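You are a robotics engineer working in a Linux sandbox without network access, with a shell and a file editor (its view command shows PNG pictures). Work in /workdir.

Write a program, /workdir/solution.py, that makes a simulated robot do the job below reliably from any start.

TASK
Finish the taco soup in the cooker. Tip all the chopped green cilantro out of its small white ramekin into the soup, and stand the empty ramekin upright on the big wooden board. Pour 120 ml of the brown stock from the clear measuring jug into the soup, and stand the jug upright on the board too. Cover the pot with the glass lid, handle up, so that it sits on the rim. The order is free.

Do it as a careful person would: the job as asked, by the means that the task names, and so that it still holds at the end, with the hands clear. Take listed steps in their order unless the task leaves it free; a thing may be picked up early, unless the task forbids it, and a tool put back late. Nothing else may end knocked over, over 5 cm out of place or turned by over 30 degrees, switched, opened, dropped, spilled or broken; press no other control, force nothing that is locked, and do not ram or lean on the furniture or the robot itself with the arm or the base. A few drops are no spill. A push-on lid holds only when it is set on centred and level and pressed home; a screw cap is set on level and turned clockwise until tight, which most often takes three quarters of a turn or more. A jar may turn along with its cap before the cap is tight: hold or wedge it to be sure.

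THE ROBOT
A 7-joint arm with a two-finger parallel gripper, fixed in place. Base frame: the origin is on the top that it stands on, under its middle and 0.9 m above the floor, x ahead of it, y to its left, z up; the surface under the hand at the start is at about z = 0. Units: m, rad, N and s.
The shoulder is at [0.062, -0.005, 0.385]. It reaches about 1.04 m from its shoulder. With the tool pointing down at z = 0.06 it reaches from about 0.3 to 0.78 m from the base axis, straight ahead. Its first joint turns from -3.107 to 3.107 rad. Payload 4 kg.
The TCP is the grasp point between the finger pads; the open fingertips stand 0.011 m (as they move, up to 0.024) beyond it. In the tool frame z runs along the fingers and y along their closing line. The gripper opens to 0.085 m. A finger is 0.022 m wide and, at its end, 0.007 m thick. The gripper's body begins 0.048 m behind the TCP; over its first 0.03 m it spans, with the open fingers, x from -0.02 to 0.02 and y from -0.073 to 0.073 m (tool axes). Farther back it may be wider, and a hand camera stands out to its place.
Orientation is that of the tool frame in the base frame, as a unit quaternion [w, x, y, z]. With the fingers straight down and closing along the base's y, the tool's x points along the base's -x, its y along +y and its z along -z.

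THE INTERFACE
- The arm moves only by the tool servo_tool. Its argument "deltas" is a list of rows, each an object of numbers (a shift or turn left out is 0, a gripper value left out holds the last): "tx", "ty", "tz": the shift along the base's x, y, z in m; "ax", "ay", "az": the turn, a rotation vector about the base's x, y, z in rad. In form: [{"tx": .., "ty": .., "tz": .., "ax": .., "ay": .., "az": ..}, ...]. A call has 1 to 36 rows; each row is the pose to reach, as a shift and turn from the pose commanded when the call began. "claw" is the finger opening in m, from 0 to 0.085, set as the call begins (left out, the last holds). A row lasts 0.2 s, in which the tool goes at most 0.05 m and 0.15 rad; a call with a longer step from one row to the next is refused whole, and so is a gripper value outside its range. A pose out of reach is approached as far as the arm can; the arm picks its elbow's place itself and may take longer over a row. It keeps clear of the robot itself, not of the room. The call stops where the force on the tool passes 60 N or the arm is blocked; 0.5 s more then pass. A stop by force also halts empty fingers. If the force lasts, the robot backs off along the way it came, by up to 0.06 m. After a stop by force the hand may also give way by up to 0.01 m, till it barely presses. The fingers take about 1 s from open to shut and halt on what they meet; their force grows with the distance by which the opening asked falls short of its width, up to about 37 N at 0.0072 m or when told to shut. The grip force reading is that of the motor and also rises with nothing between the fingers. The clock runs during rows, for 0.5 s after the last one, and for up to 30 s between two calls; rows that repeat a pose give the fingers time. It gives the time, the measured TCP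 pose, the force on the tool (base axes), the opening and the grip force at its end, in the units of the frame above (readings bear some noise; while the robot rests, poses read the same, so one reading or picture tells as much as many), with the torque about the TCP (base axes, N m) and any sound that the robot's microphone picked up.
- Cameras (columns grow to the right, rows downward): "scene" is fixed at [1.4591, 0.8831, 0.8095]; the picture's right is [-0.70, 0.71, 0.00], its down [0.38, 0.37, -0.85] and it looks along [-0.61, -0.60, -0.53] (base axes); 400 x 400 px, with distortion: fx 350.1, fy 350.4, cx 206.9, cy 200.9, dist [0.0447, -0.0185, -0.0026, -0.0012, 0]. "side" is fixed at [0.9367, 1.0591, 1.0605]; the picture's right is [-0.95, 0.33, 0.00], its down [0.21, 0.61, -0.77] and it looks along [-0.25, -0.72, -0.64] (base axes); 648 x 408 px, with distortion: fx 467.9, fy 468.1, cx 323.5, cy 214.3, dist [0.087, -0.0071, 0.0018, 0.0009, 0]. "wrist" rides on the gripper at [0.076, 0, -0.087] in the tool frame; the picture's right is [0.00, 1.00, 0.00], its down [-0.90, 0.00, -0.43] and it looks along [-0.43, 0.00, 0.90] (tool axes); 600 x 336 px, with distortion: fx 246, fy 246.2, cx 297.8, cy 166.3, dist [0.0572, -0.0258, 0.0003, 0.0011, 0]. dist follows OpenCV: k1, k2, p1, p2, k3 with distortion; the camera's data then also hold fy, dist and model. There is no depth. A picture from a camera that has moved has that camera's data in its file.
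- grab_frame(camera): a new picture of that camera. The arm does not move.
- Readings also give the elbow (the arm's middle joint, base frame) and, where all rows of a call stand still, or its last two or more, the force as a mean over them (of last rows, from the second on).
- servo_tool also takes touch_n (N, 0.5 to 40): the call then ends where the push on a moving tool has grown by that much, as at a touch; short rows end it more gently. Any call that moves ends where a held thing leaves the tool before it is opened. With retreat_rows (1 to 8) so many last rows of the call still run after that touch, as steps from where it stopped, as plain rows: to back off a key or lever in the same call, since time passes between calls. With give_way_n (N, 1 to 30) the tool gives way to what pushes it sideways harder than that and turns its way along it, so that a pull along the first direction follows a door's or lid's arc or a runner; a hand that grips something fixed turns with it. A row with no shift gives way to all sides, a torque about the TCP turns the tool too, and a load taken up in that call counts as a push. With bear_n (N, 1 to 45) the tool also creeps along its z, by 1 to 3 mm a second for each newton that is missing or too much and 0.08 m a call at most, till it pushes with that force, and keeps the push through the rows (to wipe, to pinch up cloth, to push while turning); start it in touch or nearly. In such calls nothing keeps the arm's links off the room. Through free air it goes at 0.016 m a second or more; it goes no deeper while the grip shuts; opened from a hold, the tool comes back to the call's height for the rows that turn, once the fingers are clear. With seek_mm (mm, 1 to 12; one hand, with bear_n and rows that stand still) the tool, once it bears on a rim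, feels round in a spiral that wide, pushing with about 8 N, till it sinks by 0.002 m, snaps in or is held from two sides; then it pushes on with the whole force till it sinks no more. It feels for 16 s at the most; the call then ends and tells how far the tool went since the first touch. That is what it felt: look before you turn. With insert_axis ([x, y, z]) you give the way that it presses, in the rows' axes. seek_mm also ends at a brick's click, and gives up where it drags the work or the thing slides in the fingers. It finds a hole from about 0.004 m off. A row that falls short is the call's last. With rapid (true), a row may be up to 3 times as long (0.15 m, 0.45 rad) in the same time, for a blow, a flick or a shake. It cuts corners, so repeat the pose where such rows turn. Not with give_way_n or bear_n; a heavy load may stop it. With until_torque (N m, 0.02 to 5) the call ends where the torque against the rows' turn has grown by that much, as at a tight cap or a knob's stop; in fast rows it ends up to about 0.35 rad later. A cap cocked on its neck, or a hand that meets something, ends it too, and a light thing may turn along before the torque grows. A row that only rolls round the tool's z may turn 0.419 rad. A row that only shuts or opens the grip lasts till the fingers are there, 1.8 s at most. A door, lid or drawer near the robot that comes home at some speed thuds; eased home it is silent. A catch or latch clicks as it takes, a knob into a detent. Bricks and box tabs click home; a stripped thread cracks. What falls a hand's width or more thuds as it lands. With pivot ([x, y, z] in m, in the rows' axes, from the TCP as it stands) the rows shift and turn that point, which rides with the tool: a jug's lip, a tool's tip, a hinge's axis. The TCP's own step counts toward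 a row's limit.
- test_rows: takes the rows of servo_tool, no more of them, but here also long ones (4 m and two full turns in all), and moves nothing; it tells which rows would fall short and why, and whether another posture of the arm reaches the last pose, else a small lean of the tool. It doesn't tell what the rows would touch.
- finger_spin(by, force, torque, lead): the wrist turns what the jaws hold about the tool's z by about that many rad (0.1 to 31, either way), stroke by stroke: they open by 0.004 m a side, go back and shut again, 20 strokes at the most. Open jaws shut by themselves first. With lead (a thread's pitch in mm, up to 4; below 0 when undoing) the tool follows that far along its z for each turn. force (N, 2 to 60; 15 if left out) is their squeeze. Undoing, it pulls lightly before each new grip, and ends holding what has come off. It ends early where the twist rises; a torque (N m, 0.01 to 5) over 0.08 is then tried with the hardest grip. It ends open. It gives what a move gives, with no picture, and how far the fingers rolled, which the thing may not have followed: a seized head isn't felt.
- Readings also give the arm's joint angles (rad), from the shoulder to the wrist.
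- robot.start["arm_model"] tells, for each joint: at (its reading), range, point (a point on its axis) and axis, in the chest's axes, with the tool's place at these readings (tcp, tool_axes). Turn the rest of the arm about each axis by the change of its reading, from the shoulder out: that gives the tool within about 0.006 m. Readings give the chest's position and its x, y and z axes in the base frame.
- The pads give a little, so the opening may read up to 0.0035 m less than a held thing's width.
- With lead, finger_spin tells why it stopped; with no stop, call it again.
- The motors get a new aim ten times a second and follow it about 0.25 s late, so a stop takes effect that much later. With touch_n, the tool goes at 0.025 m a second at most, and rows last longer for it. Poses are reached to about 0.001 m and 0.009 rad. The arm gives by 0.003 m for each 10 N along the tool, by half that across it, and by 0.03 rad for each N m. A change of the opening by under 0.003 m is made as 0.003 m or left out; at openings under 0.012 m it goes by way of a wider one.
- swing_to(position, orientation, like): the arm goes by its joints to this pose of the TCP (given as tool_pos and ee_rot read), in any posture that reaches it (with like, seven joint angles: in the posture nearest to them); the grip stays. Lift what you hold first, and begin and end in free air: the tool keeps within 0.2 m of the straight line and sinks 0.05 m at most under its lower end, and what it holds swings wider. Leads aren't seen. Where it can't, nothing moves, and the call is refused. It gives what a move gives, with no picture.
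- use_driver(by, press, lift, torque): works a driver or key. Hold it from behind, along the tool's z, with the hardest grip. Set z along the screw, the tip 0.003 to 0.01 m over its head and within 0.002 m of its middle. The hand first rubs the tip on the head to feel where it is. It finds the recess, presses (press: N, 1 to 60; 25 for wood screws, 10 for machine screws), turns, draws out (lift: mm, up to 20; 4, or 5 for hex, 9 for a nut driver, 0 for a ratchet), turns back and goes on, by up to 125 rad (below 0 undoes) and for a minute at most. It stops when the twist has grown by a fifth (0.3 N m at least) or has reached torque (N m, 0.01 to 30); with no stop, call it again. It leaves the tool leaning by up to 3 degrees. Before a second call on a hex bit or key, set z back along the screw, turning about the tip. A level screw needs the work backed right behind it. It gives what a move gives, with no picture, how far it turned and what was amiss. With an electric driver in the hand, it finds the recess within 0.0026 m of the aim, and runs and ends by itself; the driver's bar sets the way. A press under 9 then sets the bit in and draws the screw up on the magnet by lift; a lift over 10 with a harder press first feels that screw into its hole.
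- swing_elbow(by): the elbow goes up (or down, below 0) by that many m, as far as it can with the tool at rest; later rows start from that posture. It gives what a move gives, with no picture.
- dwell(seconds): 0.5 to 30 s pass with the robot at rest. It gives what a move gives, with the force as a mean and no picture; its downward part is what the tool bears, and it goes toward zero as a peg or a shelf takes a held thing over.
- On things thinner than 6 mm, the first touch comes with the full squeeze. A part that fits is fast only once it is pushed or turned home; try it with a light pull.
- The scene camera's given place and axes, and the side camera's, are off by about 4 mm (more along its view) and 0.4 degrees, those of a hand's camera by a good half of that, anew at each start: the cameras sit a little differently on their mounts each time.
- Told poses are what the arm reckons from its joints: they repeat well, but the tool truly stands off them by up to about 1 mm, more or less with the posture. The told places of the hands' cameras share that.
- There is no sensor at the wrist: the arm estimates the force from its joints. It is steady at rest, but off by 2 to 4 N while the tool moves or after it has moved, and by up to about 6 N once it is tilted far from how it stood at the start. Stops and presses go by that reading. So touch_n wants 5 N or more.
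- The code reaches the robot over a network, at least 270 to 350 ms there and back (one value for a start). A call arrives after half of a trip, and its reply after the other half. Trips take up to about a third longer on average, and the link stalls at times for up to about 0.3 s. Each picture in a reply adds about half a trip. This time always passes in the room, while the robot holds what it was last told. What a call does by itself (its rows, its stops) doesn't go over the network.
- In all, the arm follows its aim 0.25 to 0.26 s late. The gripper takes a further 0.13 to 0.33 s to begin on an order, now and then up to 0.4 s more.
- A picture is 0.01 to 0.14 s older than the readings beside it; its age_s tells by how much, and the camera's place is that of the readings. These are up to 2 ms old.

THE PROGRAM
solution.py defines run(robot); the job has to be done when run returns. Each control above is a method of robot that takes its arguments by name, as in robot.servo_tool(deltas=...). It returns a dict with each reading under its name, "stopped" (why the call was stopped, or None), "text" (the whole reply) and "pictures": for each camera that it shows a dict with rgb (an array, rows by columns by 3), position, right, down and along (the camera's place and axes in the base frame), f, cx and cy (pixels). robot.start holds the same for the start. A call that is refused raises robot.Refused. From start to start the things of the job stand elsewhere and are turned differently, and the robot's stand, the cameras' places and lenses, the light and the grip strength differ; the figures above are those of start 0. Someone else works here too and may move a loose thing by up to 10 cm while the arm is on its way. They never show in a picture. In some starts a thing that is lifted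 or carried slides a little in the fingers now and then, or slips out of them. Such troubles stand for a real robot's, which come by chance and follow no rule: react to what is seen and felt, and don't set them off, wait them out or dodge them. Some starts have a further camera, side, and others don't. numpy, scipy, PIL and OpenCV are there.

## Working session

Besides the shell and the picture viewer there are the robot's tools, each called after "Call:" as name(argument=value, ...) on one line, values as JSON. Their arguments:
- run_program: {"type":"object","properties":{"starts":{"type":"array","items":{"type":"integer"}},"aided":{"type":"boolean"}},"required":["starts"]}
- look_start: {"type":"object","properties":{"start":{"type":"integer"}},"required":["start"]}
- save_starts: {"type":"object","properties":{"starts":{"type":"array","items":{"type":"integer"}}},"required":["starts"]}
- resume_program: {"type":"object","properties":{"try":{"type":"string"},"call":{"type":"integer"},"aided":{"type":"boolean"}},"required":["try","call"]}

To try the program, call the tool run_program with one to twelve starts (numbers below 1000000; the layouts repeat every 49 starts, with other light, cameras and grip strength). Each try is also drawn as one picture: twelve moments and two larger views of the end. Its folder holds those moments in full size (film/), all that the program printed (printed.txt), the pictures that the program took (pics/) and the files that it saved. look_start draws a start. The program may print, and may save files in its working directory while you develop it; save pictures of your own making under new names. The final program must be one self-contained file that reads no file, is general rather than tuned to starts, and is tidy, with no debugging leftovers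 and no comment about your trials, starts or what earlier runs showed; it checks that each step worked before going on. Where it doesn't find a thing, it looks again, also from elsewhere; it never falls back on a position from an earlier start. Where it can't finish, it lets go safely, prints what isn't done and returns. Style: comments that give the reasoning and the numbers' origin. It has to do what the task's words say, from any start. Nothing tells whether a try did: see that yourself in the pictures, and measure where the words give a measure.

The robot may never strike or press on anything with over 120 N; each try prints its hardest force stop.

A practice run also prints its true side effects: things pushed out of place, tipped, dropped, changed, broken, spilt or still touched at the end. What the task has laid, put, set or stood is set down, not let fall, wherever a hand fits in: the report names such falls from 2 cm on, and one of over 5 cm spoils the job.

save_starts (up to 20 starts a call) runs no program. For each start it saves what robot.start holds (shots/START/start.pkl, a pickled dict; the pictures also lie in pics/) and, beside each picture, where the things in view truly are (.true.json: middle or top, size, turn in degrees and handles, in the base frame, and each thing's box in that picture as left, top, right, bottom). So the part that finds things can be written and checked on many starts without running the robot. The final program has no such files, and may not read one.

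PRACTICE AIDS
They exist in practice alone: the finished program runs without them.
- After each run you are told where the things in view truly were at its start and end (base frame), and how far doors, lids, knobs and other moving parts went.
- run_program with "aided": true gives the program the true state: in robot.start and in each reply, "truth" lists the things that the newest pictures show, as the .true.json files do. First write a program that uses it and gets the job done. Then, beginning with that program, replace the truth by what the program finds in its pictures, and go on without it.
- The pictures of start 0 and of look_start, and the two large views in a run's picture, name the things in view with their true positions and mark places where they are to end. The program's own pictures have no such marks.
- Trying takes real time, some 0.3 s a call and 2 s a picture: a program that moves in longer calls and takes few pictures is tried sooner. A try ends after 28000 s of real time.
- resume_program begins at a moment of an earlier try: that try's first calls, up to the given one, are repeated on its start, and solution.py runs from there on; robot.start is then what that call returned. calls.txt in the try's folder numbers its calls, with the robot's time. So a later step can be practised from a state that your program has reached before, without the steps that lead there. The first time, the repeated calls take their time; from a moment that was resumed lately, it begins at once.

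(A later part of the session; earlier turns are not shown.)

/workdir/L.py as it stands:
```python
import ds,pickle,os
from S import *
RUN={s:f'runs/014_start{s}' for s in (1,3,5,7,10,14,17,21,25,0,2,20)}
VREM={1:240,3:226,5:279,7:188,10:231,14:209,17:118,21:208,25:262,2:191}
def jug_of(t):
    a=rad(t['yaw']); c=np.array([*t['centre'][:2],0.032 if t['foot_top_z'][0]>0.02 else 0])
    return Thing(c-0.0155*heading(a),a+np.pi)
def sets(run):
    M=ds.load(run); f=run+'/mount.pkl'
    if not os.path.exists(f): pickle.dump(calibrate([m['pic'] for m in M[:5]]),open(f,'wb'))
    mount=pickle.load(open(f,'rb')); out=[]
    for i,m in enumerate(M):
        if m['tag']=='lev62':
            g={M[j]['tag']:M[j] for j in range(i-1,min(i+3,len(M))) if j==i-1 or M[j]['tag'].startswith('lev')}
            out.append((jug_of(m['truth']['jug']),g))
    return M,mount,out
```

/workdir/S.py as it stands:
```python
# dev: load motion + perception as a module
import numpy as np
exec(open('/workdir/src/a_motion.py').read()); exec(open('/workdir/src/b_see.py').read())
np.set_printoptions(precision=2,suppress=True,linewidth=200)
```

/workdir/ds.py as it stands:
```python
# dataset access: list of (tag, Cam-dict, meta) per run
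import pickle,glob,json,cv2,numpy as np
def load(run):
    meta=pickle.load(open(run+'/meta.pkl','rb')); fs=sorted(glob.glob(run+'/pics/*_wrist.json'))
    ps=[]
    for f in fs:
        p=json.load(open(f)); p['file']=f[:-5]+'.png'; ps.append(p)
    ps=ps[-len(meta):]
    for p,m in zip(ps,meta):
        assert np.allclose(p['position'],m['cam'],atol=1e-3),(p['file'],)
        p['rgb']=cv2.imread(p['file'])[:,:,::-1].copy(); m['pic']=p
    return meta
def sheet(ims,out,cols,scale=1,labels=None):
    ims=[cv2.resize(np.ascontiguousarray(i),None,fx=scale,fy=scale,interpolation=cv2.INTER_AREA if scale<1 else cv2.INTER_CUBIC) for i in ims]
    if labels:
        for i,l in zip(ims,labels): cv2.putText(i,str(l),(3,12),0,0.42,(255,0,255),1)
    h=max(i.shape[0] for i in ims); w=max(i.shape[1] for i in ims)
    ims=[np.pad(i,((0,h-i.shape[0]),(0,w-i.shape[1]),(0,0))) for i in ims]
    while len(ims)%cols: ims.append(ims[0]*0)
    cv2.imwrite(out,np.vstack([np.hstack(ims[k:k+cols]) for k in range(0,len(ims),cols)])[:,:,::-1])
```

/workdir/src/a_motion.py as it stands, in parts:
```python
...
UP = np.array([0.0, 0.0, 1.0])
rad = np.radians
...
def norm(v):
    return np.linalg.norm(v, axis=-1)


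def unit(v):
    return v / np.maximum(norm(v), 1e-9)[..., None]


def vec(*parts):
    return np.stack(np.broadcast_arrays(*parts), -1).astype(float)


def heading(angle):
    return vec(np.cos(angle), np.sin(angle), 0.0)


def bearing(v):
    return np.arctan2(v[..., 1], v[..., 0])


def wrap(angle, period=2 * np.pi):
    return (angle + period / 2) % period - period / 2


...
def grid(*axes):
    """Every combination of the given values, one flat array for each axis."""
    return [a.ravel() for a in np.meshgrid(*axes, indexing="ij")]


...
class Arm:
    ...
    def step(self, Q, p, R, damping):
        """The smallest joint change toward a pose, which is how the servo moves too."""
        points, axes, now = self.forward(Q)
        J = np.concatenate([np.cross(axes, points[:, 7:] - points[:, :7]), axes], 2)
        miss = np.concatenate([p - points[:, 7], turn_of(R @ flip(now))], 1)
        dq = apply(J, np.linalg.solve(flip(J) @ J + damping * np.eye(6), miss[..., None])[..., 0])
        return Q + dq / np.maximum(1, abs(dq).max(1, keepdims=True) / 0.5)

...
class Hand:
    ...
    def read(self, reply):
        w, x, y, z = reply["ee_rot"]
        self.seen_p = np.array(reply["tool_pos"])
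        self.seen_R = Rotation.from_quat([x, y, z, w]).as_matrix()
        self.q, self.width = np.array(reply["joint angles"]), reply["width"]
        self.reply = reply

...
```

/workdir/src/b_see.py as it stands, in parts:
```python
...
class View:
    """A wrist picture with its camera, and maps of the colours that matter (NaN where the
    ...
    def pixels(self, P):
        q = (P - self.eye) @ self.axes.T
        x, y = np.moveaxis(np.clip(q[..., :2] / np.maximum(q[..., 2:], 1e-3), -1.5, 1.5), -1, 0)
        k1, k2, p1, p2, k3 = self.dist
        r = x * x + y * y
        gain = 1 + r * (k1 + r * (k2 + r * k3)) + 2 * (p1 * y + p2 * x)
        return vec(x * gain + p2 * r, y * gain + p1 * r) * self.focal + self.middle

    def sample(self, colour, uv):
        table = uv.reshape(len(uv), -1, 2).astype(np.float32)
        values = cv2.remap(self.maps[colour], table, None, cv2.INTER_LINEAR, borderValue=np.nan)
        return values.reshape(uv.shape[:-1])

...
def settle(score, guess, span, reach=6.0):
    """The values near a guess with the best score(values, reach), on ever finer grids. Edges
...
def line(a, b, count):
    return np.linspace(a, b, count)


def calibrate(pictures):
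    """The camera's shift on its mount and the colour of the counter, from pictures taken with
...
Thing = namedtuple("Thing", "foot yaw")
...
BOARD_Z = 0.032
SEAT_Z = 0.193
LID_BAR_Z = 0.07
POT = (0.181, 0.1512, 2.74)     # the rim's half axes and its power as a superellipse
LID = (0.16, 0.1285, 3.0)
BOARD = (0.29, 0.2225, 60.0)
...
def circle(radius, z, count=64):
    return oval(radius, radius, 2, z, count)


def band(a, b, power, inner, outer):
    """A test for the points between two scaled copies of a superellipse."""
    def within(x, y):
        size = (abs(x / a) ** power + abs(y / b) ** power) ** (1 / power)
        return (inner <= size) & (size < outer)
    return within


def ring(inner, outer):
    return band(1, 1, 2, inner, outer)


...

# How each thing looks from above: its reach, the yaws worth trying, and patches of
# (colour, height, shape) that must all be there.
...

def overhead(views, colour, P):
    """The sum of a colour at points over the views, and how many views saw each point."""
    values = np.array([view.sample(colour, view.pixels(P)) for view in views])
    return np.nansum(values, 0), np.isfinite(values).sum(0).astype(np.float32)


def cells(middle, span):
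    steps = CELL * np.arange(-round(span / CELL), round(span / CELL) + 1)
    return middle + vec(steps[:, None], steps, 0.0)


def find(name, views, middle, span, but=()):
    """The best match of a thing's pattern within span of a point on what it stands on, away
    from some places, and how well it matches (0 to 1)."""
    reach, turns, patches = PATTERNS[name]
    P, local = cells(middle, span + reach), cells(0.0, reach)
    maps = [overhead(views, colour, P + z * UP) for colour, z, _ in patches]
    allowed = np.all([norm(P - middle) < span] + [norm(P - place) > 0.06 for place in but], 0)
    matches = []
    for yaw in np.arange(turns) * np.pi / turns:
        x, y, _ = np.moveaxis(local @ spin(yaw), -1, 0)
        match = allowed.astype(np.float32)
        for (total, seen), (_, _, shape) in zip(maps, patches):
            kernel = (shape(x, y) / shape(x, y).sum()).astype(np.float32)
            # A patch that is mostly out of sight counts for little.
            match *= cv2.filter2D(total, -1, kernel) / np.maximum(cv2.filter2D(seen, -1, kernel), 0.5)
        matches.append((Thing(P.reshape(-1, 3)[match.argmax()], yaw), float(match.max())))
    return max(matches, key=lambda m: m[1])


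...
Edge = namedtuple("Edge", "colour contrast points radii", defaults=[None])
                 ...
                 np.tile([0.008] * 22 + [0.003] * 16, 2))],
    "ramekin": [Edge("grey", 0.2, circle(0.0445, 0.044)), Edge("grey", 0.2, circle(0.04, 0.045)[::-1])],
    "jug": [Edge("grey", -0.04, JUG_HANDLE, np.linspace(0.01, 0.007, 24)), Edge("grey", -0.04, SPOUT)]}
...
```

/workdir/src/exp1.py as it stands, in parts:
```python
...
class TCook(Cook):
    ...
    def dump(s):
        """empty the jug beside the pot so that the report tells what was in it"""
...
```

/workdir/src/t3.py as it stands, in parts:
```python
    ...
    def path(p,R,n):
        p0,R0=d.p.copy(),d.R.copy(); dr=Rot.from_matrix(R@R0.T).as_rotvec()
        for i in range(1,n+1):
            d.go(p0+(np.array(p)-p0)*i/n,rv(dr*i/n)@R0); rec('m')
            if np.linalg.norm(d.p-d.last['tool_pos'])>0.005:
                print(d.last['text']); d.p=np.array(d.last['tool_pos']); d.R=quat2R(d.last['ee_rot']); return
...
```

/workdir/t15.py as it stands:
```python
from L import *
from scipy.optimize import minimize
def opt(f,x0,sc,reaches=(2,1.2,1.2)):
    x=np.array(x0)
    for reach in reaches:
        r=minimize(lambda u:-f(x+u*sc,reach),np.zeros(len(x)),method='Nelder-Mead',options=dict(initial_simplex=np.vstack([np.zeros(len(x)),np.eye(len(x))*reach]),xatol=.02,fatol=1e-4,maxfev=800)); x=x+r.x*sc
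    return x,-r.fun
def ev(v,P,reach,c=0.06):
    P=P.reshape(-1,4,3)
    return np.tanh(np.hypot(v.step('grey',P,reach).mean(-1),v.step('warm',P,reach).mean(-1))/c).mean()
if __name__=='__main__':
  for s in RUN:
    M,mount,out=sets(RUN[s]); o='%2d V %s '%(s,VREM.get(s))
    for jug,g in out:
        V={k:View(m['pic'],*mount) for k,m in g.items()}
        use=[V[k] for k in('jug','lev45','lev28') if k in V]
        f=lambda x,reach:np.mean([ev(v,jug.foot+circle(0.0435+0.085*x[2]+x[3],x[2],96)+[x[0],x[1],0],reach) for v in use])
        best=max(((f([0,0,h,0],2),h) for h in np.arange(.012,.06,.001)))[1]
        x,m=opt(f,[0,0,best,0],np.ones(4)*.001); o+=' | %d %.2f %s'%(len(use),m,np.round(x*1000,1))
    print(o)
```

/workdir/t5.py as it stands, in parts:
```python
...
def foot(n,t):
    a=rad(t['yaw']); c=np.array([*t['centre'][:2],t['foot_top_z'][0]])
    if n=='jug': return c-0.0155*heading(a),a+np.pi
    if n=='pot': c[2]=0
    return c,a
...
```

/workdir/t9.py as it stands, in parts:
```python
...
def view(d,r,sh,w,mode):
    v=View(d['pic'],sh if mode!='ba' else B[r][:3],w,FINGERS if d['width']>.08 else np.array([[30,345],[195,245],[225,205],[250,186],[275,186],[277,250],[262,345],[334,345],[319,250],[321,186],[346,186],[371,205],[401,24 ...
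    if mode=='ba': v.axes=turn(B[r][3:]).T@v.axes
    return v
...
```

View /workdir/v/a.png

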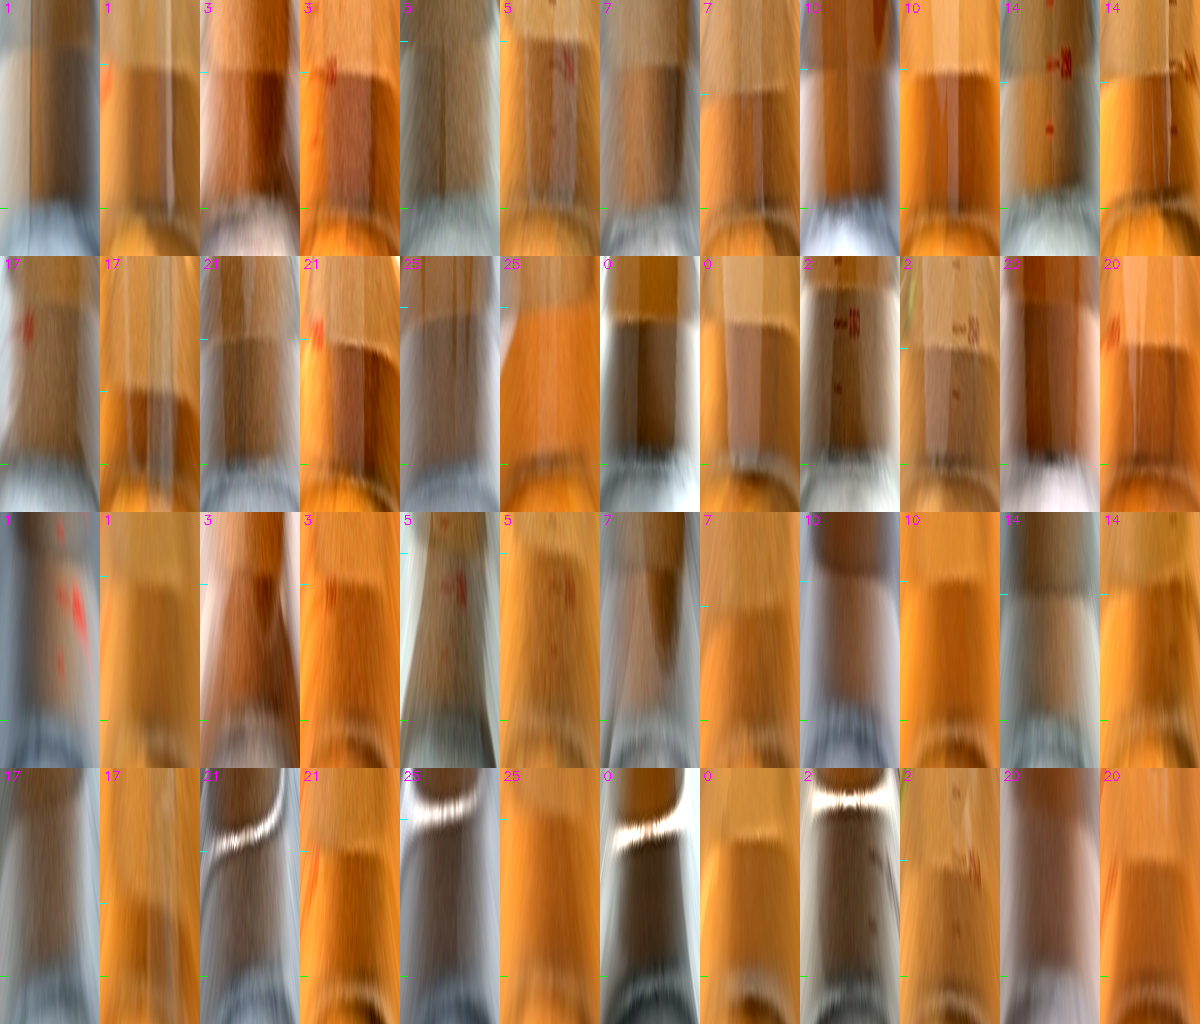

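```bash
cd /workdir; cat > t20.py <<'E'
from t15 import *
import sys
NOP=(3,5,10,14,21,25)
def arc(r,z,a0,half,n): return r*heading(a0+np.linspace(-half,half,n))+z*UP
def ridge(v,col,P,reach):
    uv=v.pixels(P); left=unit(np.gradient(uv,axis=-2))[...,::-1]*[reach,-reach]
    return np.nan_to_num(v.sample(col,uv)-(v.sample(col,uv+left)+v.sample(col,uv-left))/2)
def make(v,jug,dr,zf,rf,wf=1):
    a0=bearing(v.eye-jug.foot); F=arc(rf,zf,a0,rad(60),32).reshape(-1,4,3)
    def f(x,reach):
        p=jug.foot+[x[0],x[1],0]
        s=ev(v,p+circle(0.047+dr+0.085*x[2],x[2],96),reach)
        if jug.foot[2]<0.01: return s+wf*np.tanh(v.step('warm',p+F,reach).mean(-1)/0.15).mean()
        return s+wf*np.tanh(ridge(v,'grey',p+F,max(reach,1.5)).mean(-1)/0.04).mean()
    return f
D=[]
for s in RUN:
    M,mount,out=sets(RUN[s])
    for k,(jug,g) in enumerate(out):
        D.append((s,k,jug,{n:View(m['pic'],*mount) for n,m in g.items()},VREM.get(s) if k or s in NOP else None))
if __name__=='__main__':
  for s,k,jug,V,Vt in sorted(D,key=lambda d:d[1]):
    v=V['lev28']; o='%2d %d %s'%(s,k,Vt)
    f=make(v,jug,0,0,.047,0); h=max(((f([0,0,h],2),h) for h in np.arange(.012,.06,.001)))[1]
    x,m=opt(lambda x,reach:make(v,jug,x[3],x[4],.047)(x,reach),[0,0,h,0,0.002 if k==0 else -0.001],np.ones(5)*.001)
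    print(o,'%.2f'%m,np.round(x*1000,1),'h-zf %.1f'%((x[2]-x[4])*1000), '' if not Vt else '%.1f'%((x[2]-x[4])*1000-Vt/6.9))
E
python3 t20.py
```

```text
 1 0 None 1.48 [-0.8  0.2 40.8  0.8  1.5] h-zf 39.3 
 3 0 226 1.55 [-0.8 -0.6 34.8 -0.6  3.5] h-zf 31.4 -1.4
 5 0 279 1.37 [ 0.8 -0.4 41.2  1.6  2.8] h-zf 38.5 -2.0
 7 0 None 1.59 [ 1.6  5.4 32.6  1.8 -4.5] h-zf 37.1 
10 0 231 1.54 [ 0.8  1.5 34.   1.   1.1] h-zf 32.9 -0.5
14 0 209 1.61 [ 0.1  2.3 32.6  0.7  2.5] h-zf 30.1 -0.1
17 0 None 1.46 [ 1.4 -0.  40.3  0.4  1. ] h-zf 39.3 
21 0 208 1.54 [ 0.2  0.9 32.2  0.3  2.1] h-zf 30.1 -0.0
25 0 262 1.39 [ 1.7 -1.4 37.7 -0.1  1.4] h-zf 36.3 -1.7
 0 0 None 1.44 [ 18.9  14.3  21.1   5.2 -17.5] h-zf 38.6 
 2 0 None 1.43 [ 1.7  0.8 42.8  0.5  1.9] h-zf 40.9 
20 0 None 1.44 [ 1.4  0.1 40.4  0.3  2.4] h-zf 38.0 
 1 1 240 1.05 [ 1.  -1.3 36.6  0.5 -1.1] h-zf 37.7 2.9
 3 1 226 1.25 [ 1.8 -0.5 35.   0.  -0.4] h-zf 35.4 2.7
 5 1 279 1.35 [ 4.2 -5.  46.9 -0.7  6.6] h-zf 40.3 -0.2
 7 1 188 1.41 [  2.4 -10.   36.1  -2.2   8.6] h-zf 27.5 0.3
10 1 231 1.29 [ 0.4 -0.8 35.2  0.9 -1.4] h-zf 36.6 3.2
14 1 209 1.26 [-1.2 -1.  34.6  0.4  0.6] h-zf 34.0 3.7
17 1 118 1.02 [ 2.8 -1.2 21.2  0.8 -0.1] h-zf 21.3 4.2
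21 1 208 1.06 [ 0.2  2.1 29.2  1.4  1.4] h-zf 27.8 -2.3
25 1 262 1.04 [-3.7  3.9 43.1  0.7 -5.5] h-zf 48.6 10.6
 0 1 None 1.35 [-0.9 -0.7 35.8  0.8  0.2] h-zf 35.7 
 2 1 191 1.05 [-1.2  0.2 29.9  0.5 -1. ] h-zf 30.9 3.2
20 1 None 1.18 [-1.5  1.1 31.6  0.8  0.1] h-zf 31.5 
```

```bash
cd /workdir; cat > t21.py <<'E'
from t20 import *
def depth(V):
    h=V/7400
    for i in range(9): h=V/1e6/(np.pi*((0.0473+0.085*h/2)**2))
    return h
if __name__=='__main__':
  im=np.full((900,1200,3),255,np.uint8)
  for s,k,jug,V,Vt in D:
    if not Vt: continue
    v=V['lev28']; h=depth(Vt)+0.0035; f=make(v,jug,0.0005,0,.047,0)
    x,m=opt(lambda x,reach:f([x[0],x[1],h],reach),[0,0],np.ones(2)*.001); print(s,k,np.round(x*1000,1),'%.2f'%m)
    z=np.arange(-0.008,0.014,0.0002)[:,None]; a=bearing(v.eye-jug.foot)+rad(np.linspace(-45,45,60))[None]
    P=jug.foot+[x[0],x[1],0]+0.047*heading(a)+z[...,None]*UP
    for j,c in enumerate(('grey','warm','sat')):
        g=lambda c:np.nanmean(v.sample(c,v.pixels(P)),1)
        p=g(c) if j<2 else g('warm')/g('grey'); p=p-p[-20:].mean()
        cv2.polylines(im,[np.int32(np.c_[600*k+(z[:,0]+.008)*26000,300*j+150-p*(500,400,200)[j]])],False,[int(q) for q in np.random.RandomState(s).randint(0,220,3)],1,cv2.LINE_AA)
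  for k in(0,1):
    for z in(0,.004): cv2.line(im,(int(600*k+(z+.008)*26000),0),(int(600*k+(z+.008)*26000),900),(150,150,150))
  cv2.imwrite('v/a.png',im)
E
python3 t21.py | tr '\n' ';'
```

```text
1 1 [ 0.2 -0.5] 0.86;3 0 [1.  0.8] 0.94;3 1 [0.3 0.9] 0.94;5 0 [2.  0.4] 0.80;5 1 [-0.8  2.4] 0.98;7 1 [-1.4 -0.3] 0.92;10 0 [-0.1  0.9] 0.86;10 1 [-0.4 -0.6] 0.92;14 0 [0.3 3. ] 0.92;14 1 [-2.4  1.7] 0.89;17 1 [ 1.4 -0.2] 0.90;21 0 [0.9 0. ] 0.90;21 1 [ 2.4 -1.1] 0.96;25 0 [ 2.  -0.8] 0.90;25 1 [ 1.  -0.2] 0.91;2 1 [-0.6  0.1] 0.80;
```

View /workdir/v/a.png

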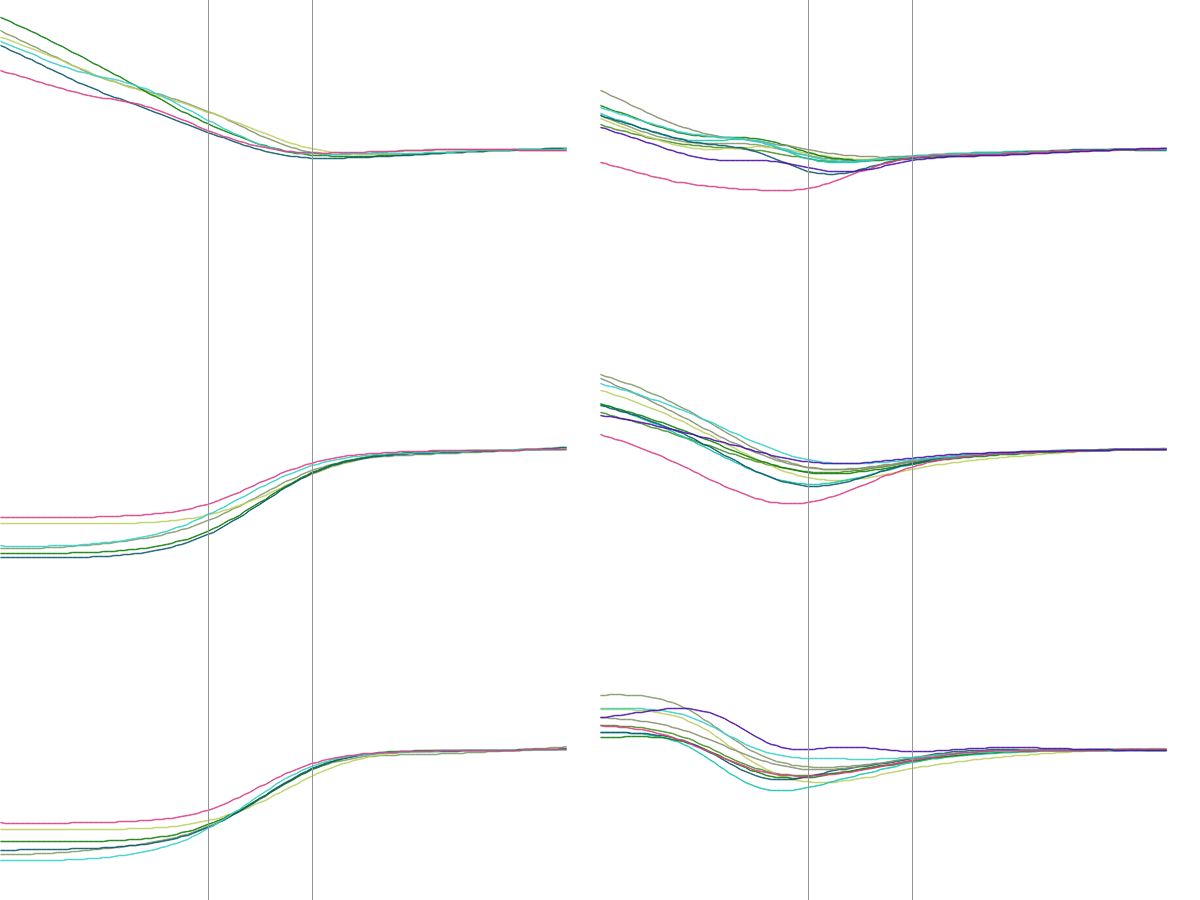

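```bash
cd /workdir; cat > t22.py <<'E'
from t21 import *
def stock_in(view, jug):
    def surface(tries, reach):
        x, y, z = tries.T[:, :, None, None]
        P = vec(x, y, jug.foot[2] + z) + (0.0473 + 0.085 * z[..., None]) * circle(1.0, 0.0, 96).reshape(-1, 4, 3)
        return np.tanh(np.hypot(*[view.step(c, P, reach).mean(-1) for c in ("grey", "warm")]) / 0.06).mean(1)
    tries = vec(*grid(*[c + np.linspace(-0.003, 0.003, 3) for c in jug.foot[:2]], np.arange(0.01, 0.07, 0.001)))
    best, shown = settle(surface, tries[np.argmax(surface(tries, 1.5))], 0.002, 1.5)
    x, y, top = best
    z = np.arange(-0.004, 0.008, 0.0001)[:, None]
    near = 0.047 * heading(bearing(view.eye - jug.foot) + np.linspace(-0.8, 0.8, 60))
    steps = view.step("warm", near + vec(x, y, jug.foot[2] + z), 1.5).mean(1)
    floor = z[np.argmax(steps), 0]
    height = view.eye[2] - jug.foot[2]
    depth = (top - floor) * (height - 0.002) / (height - floor)
    return 1e6*np.pi*(0.0473+0.085*depth/2)**2*depth, shown, steps.max(), top, floor
if __name__=='__main__':
  for s,k,jug,V,Vt in sorted(D,key=lambda d:d[1]):
    o='%2d %d %s'%(s,k,Vt)
    for n in('lev28','lev45'):
        r=stock_in(V[n],jug); o+=' | %5.0f %s  %.2f %.2f top %.1f floor %.1f'%(r[0],'(%+3.0f)'%(r[0]-Vt) if Vt else '     ',r[1],r[2],r[3]*1000,r[4]*1000)
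    print(o)
E
python3 t22.py
```

```text
 1 0 None |   291        0.87 0.14 top 41.7 floor 3.3 |   293        0.87 0.12 top 40.8 floor 1.9
 3 0 226 |   237 (+11)  0.92 0.14 top 34.8 floor 3.1 |   260 (+34)  0.87 0.10 top 33.4 floor -2.0
 5 0 279 |   285 ( +6)  0.77 0.12 top 41.2 floor 3.6 |   303 (+24)  0.91 0.09 top 39.7 floor -1.0
 7 0 None |   260        0.91 0.16 top 37.0 floor 2.2 |   267        0.87 0.10 top 38.5 floor 3.0
10 0 231 |   241 (+10)  0.84 0.17 top 35.1 floor 2.9 |   243 (+12)  0.90 0.10 top 34.6 floor 2.0
14 0 209 |   221 (+12)  0.90 0.17 top 33.7 floor 4.2 |   222 (+13)  0.93 0.12 top 30.9 floor 0.8
17 0 None |   294        0.87 0.13 top 41.3 floor 2.3 |   298        0.86 0.08 top 40.2 floor 0.3
21 0 208 |   223 (+15)  0.88 0.15 top 32.5 floor 2.6 |   245 (+37)  0.95 0.05 top 29.8 floor -4.0
25 0 262 |   273 (+11)  0.87 0.10 top 36.6 floor -0.3 |   251 (-11)  0.97 0.05 top 30.6 floor -4.0
 0 0 None |   238        0.98 0.10 top 33.4 floor 1.2 |   253        0.96 0.04 top 30.8 floor -4.0
 2 0 None |   308        0.93 0.10 top 43.0 floor 2.2 |   344        0.98 0.07 top 42.7 floor -3.6
20 0 None |   287        0.86 0.12 top 40.3 floor 2.2 |   291        0.88 0.08 top 38.4 floor -0.6
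 1 1 240 |   240 ( -0)  0.83 0.04 top 36.9 floor 5.3 |   244 ( +4)  0.75 0.05 top 34.9 floor 2.2
 3 1 226 |   223 ( -3)  0.92 0.03 top 34.3 floor 4.6 |   249 (+23)  0.82 0.06 top 35.8 floor 2.5
 5 1 279 |   279 ( +0)  0.97 0.04 top 43.1 floor 6.9 |   282 ( +3)  0.85 0.05 top 39.7 floor 2.3
 7 1 188 |   193 ( +5)  0.90 0.05 top 30.0 floor 4.1 |   192 ( +4)  0.79 0.03 top 28.3 floor 2.3
10 1 231 |   229 ( -2)  0.90 0.04 top 35.3 floor 4.9 |   256 (+25)  0.73 0.05 top 36.8 floor 2.7
14 1 209 |   217 ( +8)  0.88 0.06 top 34.3 floor 5.7 |   212 ( +3)  0.80 0.04 top 34.5 floor 6.3
17 1 118 |   117 ( -1)  0.87 0.03 top 21.9 floor 6.1 |   126 ( +8)  0.73 0.02 top 22.2 floor 5.0
21 1 208 |   202 ( -6)  0.94 0.02 top 31.3 floor 4.3 |   226 (+18)  0.87 0.05 top 32.5 floor 2.1
25 1 262 |   272 (+10)  0.90 0.10 top 43.0 floor 7.9 |   268 ( +6)  0.82 0.04 top 40.0 floor 4.5
 0 1 None |   233        0.86 0.06 top 36.8 floor 6.1 |   247        0.79 0.08 top 37.1 floor 4.3
 2 1 191 |   189 ( -2)  0.76 0.02 top 30.3 floor 5.1 |   219 (+28)  0.66 0.05 top 30.1 floor 0.4
20 1 None |   196        0.82 0.04 top 32.6 floor 6.6 |   207        0.69 0.06 top 26.7 floor -1.7
```

```bash
cd /workdir; cat > t23.py <<'E'
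import numpy as np
z=np.linspace(0,0.142,400); r=0.046+(0.058-0.046)*z/0.142
def cap(th,lip,head):
    th=np.radians(th); x0=lip-((0.142-z)*np.cos(th)+head)/np.sin(th)   # liquid where x>x0
    c=np.clip(x0/r,-1,1); return np.trapezoid(r*r*(np.arccos(c)-c*np.sqrt(1-c*c)),z)*1e6
for lip in(.058,.064,.069):
  for head in(0,.002,.004): print(lip,head,[round(cap(t,lip,head)) for t in(62.5,66,68,71,74,77,80,83)])
E
python3 t23.py
cat > t24.py <<'E'
import ds
ims=[];lab=[]
for s in (17,20,2,5):
    for m in ds.load(f'runs/014_start{s}'):
        if m['tag'] in('over jug','tipped jug'): ims.append(m['pic']['rgb']); lab.append(f"{s} {m['tag']}")
ds.sheet(ims,'v/a.png',2,1,lab)
E
python3 t24.py
```

```text
0.058 0 [311, 242, 205, 154, 108, 68, 34, 9]
0.058 0.002 [338, 268, 230, 177, 128, 86, 49, 20]
0.058 0.004 [366, 294, 255, 200, 150, 105, 66, 33]
0.064 0 [245, 180, 146, 100, 61, 29, 7, 0]
0.064 0.002 [269, 201, 166, 118, 75, 40, 14, 0]
0.064 0.004 [294, 224, 187, 137, 92, 54, 23, 3]
0.069 0 [196, 135, 105, 65, 33, 10, 0, 0]
0.069 0.002 [217, 154, 122, 79, 43, 17, 2, 0]
0.069 0.004 [240, 174, 140, 94, 55, 25, 5, 0]
```

View /workdir/v/a.png

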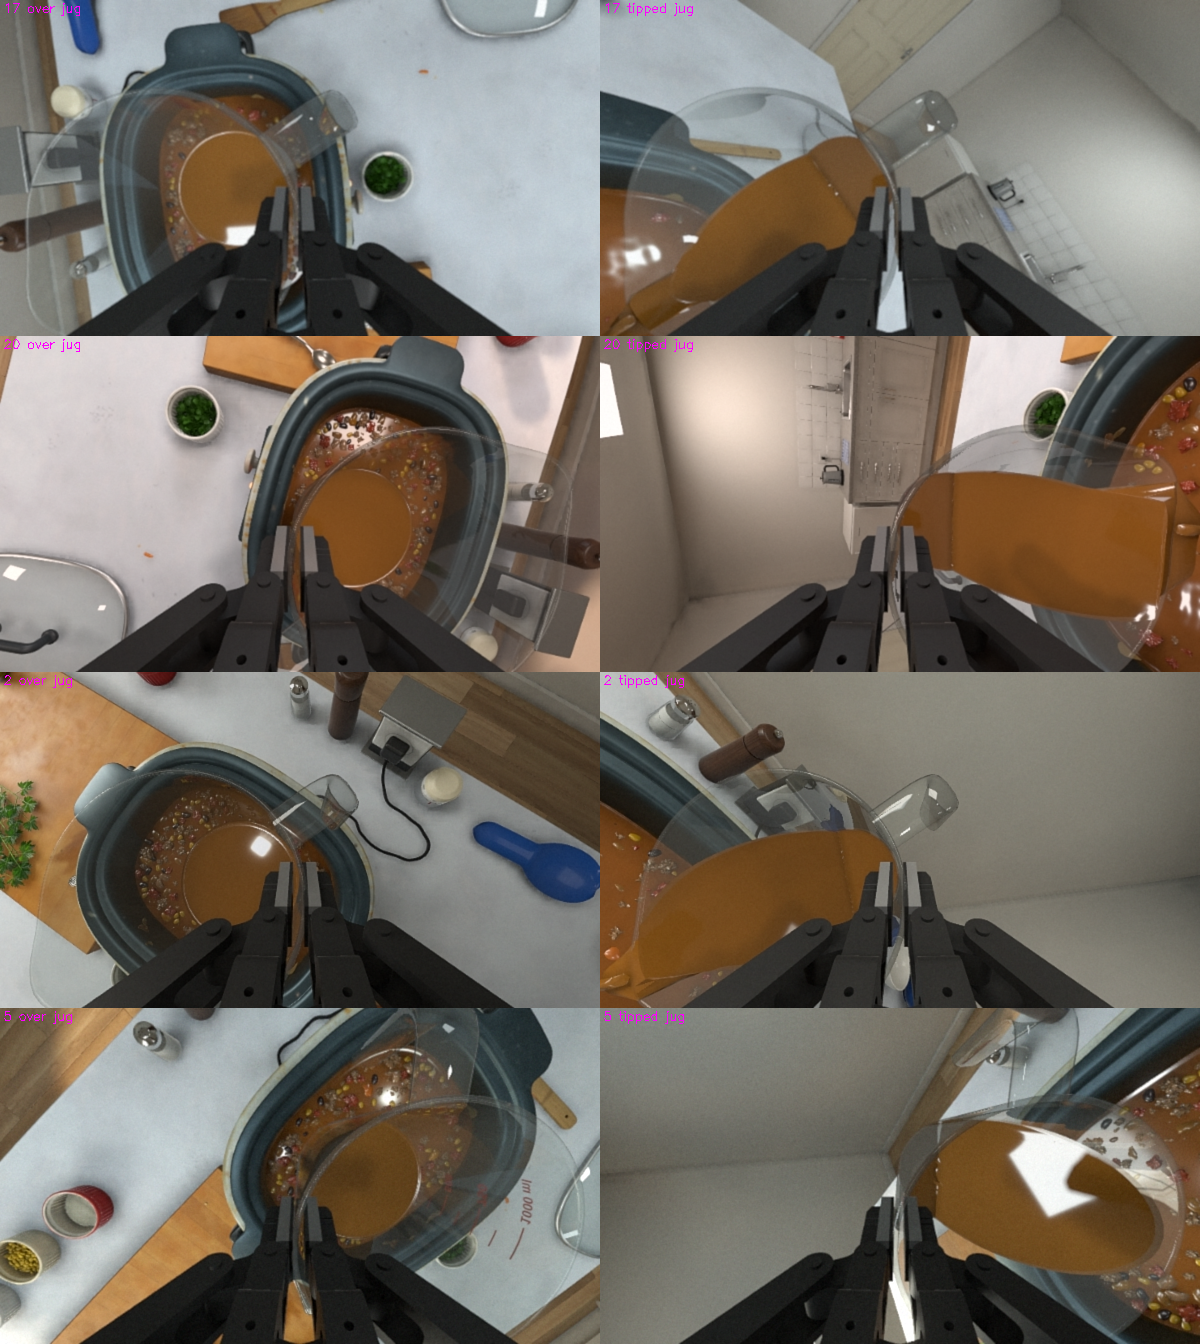

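```bash
cd /workdir
cat > t25.py <<'E'
from L import *
import glob
runs_=sorted(glob.glob('runs/014_start*'))+sorted(glob.glob('runs/013_start*'))
def survey(run):
    M=ds.load(run); S=[m for m in M if m['tag']=='survey']; f=run+'/mount.pkl'
    if not os.path.exists(f): pickle.dump(calibrate([m['pic'] for m in S]),open(f,'wb'))
    mount=pickle.load(open(f,'rb')); return M,mount,S
def truth(n,t):
    a=rad(t['yaw']); c=np.array([*t['centre'][:2],t['foot_top_z'][0]])
    if n=='jug': return jug_of(t)
    if n in('pot','board'): c[2]=0
    if n=='lid' and c[2]>0.15: c[2]=SEAT_Z
    return Thing(c,a)
if __name__=='__main__':
  ims=[]
  for run in ('runs/014_start0','runs/014_start5','runs/014_start25','runs/014_start21'):
    M,mount,S=survey(run); V=[View(m['pic'],*mount) for m in S]
    P=cells(np.array([0.55,0,0.03]),0.95)[::-1,::-1]
    rgb=[]
    for v,m in zip(V,S):
        for i in range(3): v.maps[i]=np.where(np.isnan(v.maps['grey']),np.nan,m['pic']['rgb'][...,i]).astype(np.float32)
    im=np.stack([t/np.maximum(s,1) for t,s in [overhead(V,i,P) for i in range(3)]],-1); ims.append(im.astype(np.uint8))
    t,s=overhead(V,'brown',P); ims.append(np.repeat((t/np.maximum(s,1)*255).astype(np.uint8)[...,None],3,2))
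    t,s=overhead(V,'warm',P); ims.append(np.repeat(np.clip(t/np.maximum(s,1)*400,0,255).astype(np.uint8)[...,None],3,2))
  ds.sheet(ims,'v/a.png',3,1)
E
python3 t25.py
```

```text
(no output)
```

View /workdir/v/a.png

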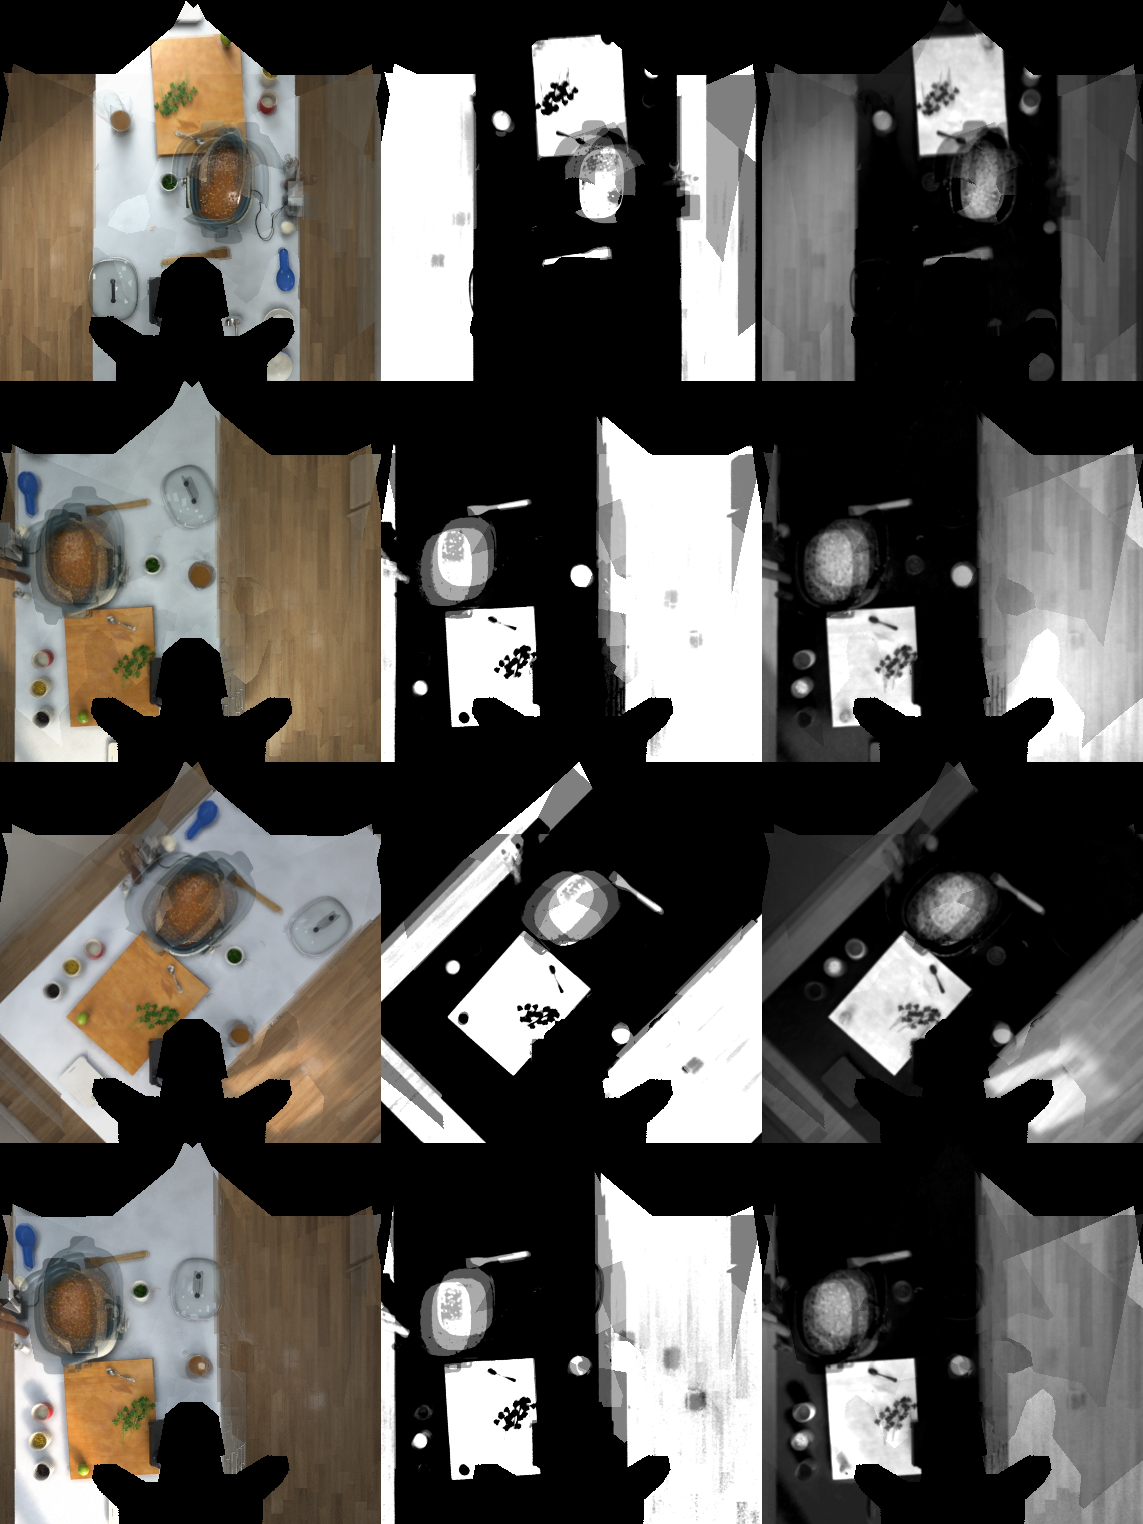

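```bash
cd /workdir; python3 - <<'E'
s=open('src/b_see.py').read()
old=s[s.index('# How each thing looks from above'):s.index('def overhead')]
new='''def strip(x, y, half_x, half_y):
    """A test for the points of a rectangle."""
    return lambda a, b: (abs(a - x) < half_x) & (abs(b - y) < half_y)


# How each thing looks from above: its reach, the yaws worth trying, and patches of
# (colour, height, shape) that must all be there. The floor is as brown as the board and the
# stock, so what surrounds these weighs most.
PATTERNS = {
    "pot": (0.25, 18, [("teal", 0.2, band(*POT, 0.82, 0.98)),
                       ("not teal", 0.2, band(*POT, 1.05, 1.2)),
                       ("brown", 0.135, band(*POT, 0, 0.5))]),
    "board": (0.42, 45, [("brown", BOARD_Z, band(*BOARD, 0.85, 0.98)),
                         ("brown", BOARD_Z, band(*BOARD, 0, 0.85))]
              + [("not brown", BOARD_Z, strip(0.315 * s, 0, 0.02, 0.22)) for s in (1, -1)]
              + [("not brown", BOARD_Z, strip(0, 0.2475 * s, 0.29, 0.02)) for s in (1, -1)]),
    "lid": (0.16, 24, [("dark", LID_BAR_Z, strip(0, 0, 0.052, 0.007)),
                       ("not dark", LID_BAR_Z, band(0.075, 0.025, 4, 1, 1.4)),
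                       ("pale", 0.02, band(*LID, 0.4, 0.8))]),
    "jug": (0.1, 1, [("brown", 0.035, ring(0, 0.03)), ("brown", 0.035, ring(0.03, 0.045)),
                     ("not brown", 0.035, ring(0.058, 0.07)), ("pale", 0.02, ring(0.06, 0.1))]),
    "ramekin": (0.06, 1, [("green", 0.035, ring(0, 0.028)), ("not green", 0.046, ring(0.04, 0.05)),
                          ("pale", 0.046, ring(0.04, 0.05))])}


'''
s=s.replace(old,new).replace("np.maximum(cv2.filter2D(seen, -1, kernel), 0.5)","np.maximum(cv2.filter2D(seen, -1, kernel), 0.3)")
s=s.replace('''"ramekin": [Edge("grey", 0.2, circle(0.0445, 0.044)), Edge("grey", 0.2, circle(0.04, 0.045)[::-1])],''','''"ramekin": [Edge("grey", 0.2, circle(0.0448, 0.0437)), Edge("grey", 0.2, circle(0.04, 0.0468)[::-1])],''')
open('src/b_see.py','w').write(s)
E
cat > t26.py <<'E'
from t25 import *
import sys,time
for run in runs_[int(sys.argv[1])::2]:
    M,mount,S=survey(run); V=[View(m['pic'],*mount) for m in S]; o=run[5:].ljust(12)+str(len(S)); t0=time.time()
    for n in PATTERNS:
        T=truth(n,S[0]['truth'][n]); mid=np.array([0.45,0,0])
        t,m=find(n,V,mid,0.95); t2,m2=find(n,V,mid,0.95,[t.foot+d for d in ([0,0,0],[.05,0,0],[-.05,0,0],[0,.05,0],[0,-.05,0])])
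        o+=' | %s %.2f %3.0f %3.0f (%.2f)'%(n[:3],m,norm(t.foot-T.foot)*1000,np.degrees(wrap(t.yaw-T.yaw,np.pi)) if PATTERNS[n][1]>1 else 0,m2)
    print(o,'%.0fs'%(time.time()-t0))
E
export OMP_NUM_THREADS=1; python3 t26.py 0 > /tmp/a.txt & python3 t26.py 1 > /tmp/b.txt; wait; cat /tmp/a.txt /tmp/b.txt
```

```text
014_start0  5 | pot 0.78   0   0 (0.19) | boa 0.38   4   1 (0.26) | lid 0.85   5  -1 (0.78) | jug 0.76   6   0 (0.40) | ram 0.83   3   0 (0.05) 20s
014_start10 5 | pot 0.69   7   0 (0.21) | boa 0.75   4   1 (0.17) | lid 0.85   3   1 (0.50) | jug 0.46   7   0 (0.29) | ram 0.97   4   0 (0.07) 18s
014_start17 5 | pot 0.68   5   0 (0.21) | boa 0.76   3   1 (0.19) | lid 0.84   4   3 (0.56) | jug 0.95   6   0 (0.28) | ram 0.97   3   0 (0.06) 18s
014_start20 5 | pot 0.78   0   0 (0.18) | boa 0.36   2   1 (0.25) | lid 0.86   9   3 (0.63) | jug 0.64   9   0 (0.61) | ram 0.92   4   0 (0.06) 18s
014_start25 5 | pot 0.78   2   5 (0.21) | boa 0.71   2   2 (0.13) | lid 0.84   7   1 (0.64) | jug 0.63   4   0 (0.31) | ram 0.98   0   0 (0.03) 18s
014_start5  5 | pot 0.71   5   0 (0.21) | boa 0.71   4   1 (0.16) | lid 0.86   8  -2 (0.49) | jug 0.87   4   0 (0.38) | ram 0.99   2   0 (0.08) 18s
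013_start0  4 | pot 0.77   0   0 (0.20) | boa 0.19  51  17 (0.16) | lid 0.91  10  -1 (0.83) | jug 0.80   6   0 (0.48) | ram 0.94   7   0 (0.04) 18s
013_start25 4 | pot 0.73   2   5 (0.19) | boa 0.68   2   2 (0.11) | lid 0.85  13   1 (0.56) | jug 0.46   4   0 (0.32) | ram 0.99   0   0 (0.03) 17s
013_start3  4 | pot 0.70   5   0 (0.19) | boa 0.77   3   1 (0.19) | lid 0.83   4   3 (0.50) | jug 0.53   3   0 (0.41) | ram 0.95   4   0 (0.06) 16s
013_start41 4 | pot 0.80   0   0 (0.19) | boa 0.20  35  13 (0.17) | lid 0.87   6  -3 (0.72) | jug 0.81   4   0 (0.36) | ram 0.95   1   0 (0.04) 17s
014_start1  5 | pot 0.69   5   0 (0.20) | boa 0.74   4   1 (0.18) | lid 0.84   5   0 (0.54) | jug 0.92   3   0 (0.29) | ram 0.86   5   0 (0.06) 19s
014_start14 5 | pot 0.73   7   0 (0.21) | boa 0.71   4   1 (0.16) | lid 0.71   2  -1 (0.63) | jug 0.81   0   0 (0.29) | ram 0.95   6   0 (0.08) 18s
014_start2  5 | pot 0.79   7   0 (0.19) | boa 0.39   8   1 (0.27) | lid 0.95   4  -1 (0.73) | jug 0.78   5   0 (0.74) | ram 0.94   4   0 (0.06) 18s
014_start21 5 | pot 0.69   7   0 (0.20) | boa 0.74   4   1 (0.19) | lid 0.84   6   4 (0.49) | jug 0.52   3   0 (0.42) | ram 0.92   8   0 (0.07) 18s
014_start3  5 | pot 0.71   5   0 (0.21) | boa 0.74   3   1 (0.18) | lid 0.81   4   3 (0.49) | jug 0.55   3   0 (0.32) | ram 0.93   6   0 (0.06) 18s
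014_start7  5 | pot 0.73   0   0 (0.18) | boa 0.69   3   1 (0.16) | lid 0.83 1332 -58 (0.82) | jug 0.46 946   0 (0.41) | ram 0.96   3   0 (0.03) 18s
013_start24 4 | pot 0.77   0   0 (0.18) | boa 0.21  38  13 (0.17) | lid 0.89   3  -2 (0.81) | jug 0.80   5   0 (0.37) | ram 0.99   3   0 (0.03) 18s
013_start26 4 | pot 0.72  10   0 (0.20) | boa 0.82   4  -1 (0.13) | lid 0.87 1039  16 (0.67) | jug 0.81  10   0 (0.47) | ram 0.95   3   0 (0.07) 18s
013_start32 4 | pot 0.62  10   0 (0.21) | boa 0.79   4   1 (0.12) | lid 0.68   4   1 (0.58) | jug 0.41   9   0 (0.34) | ram 0.87   9   0 (0.07) 17s
013_start8  4 | pot 0.71   5   0 (0.19) | boa 0.76   3   1 (0.19) | lid 0.73   2   1 (0.60) | jug 0.79   7   0 (0.30) | ram 0.97   4   0 (0.07) 17s
```

```bash
cd /workdir; cat > t27.py <<'E'
from t25 import *
import sys
ims=[];lab=[]
for run,n in (('014_start7','lid'),('013_start26','lid'),('014_start0','lid'),('014_start14','lid'),('014_start7','jug'),('014_start2','jug'),('014_start10','jug'),('013_start32','jug')):
    M,mount,S=survey('runs/'+run); V=[View(m['pic'],*mount) for m in S]; T=truth(n,S[0]['truth'][n]); mid=np.array([0.45,0,0])
    t2,m2=find(n,V,mid,0.95,[T.foot+d for d in ([0,0,0],[.05,0,0],[-.05,0,0],[0,.05,0],[0,-.05,0])])
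    for t in (T,t2):
        u=[v.pixels(t.foot+0.04*UP) for v in V]; order=np.argsort([norm((p-[300,130])/[300,168]) for p in u])[:2]
        for i in order:
            p=u[i].astype(int); im=np.pad(S[i]['pic']['rgb'],((300,300),(300,300),(0,0)))[p[1]+240:p[1]+360,p[0]+240:p[0]+360]; ims.append(im if im.size else np.zeros((120,120,3),np.uint8)); lab.append(run[9:]+(' true' if t is T else ' %.2f %.2f'%tuple(t.foot[:2])))
ds.sheet(ims,'v/a.png',8,1.3,lab)
E
python3 t27.py
```

```text
(no output)
```

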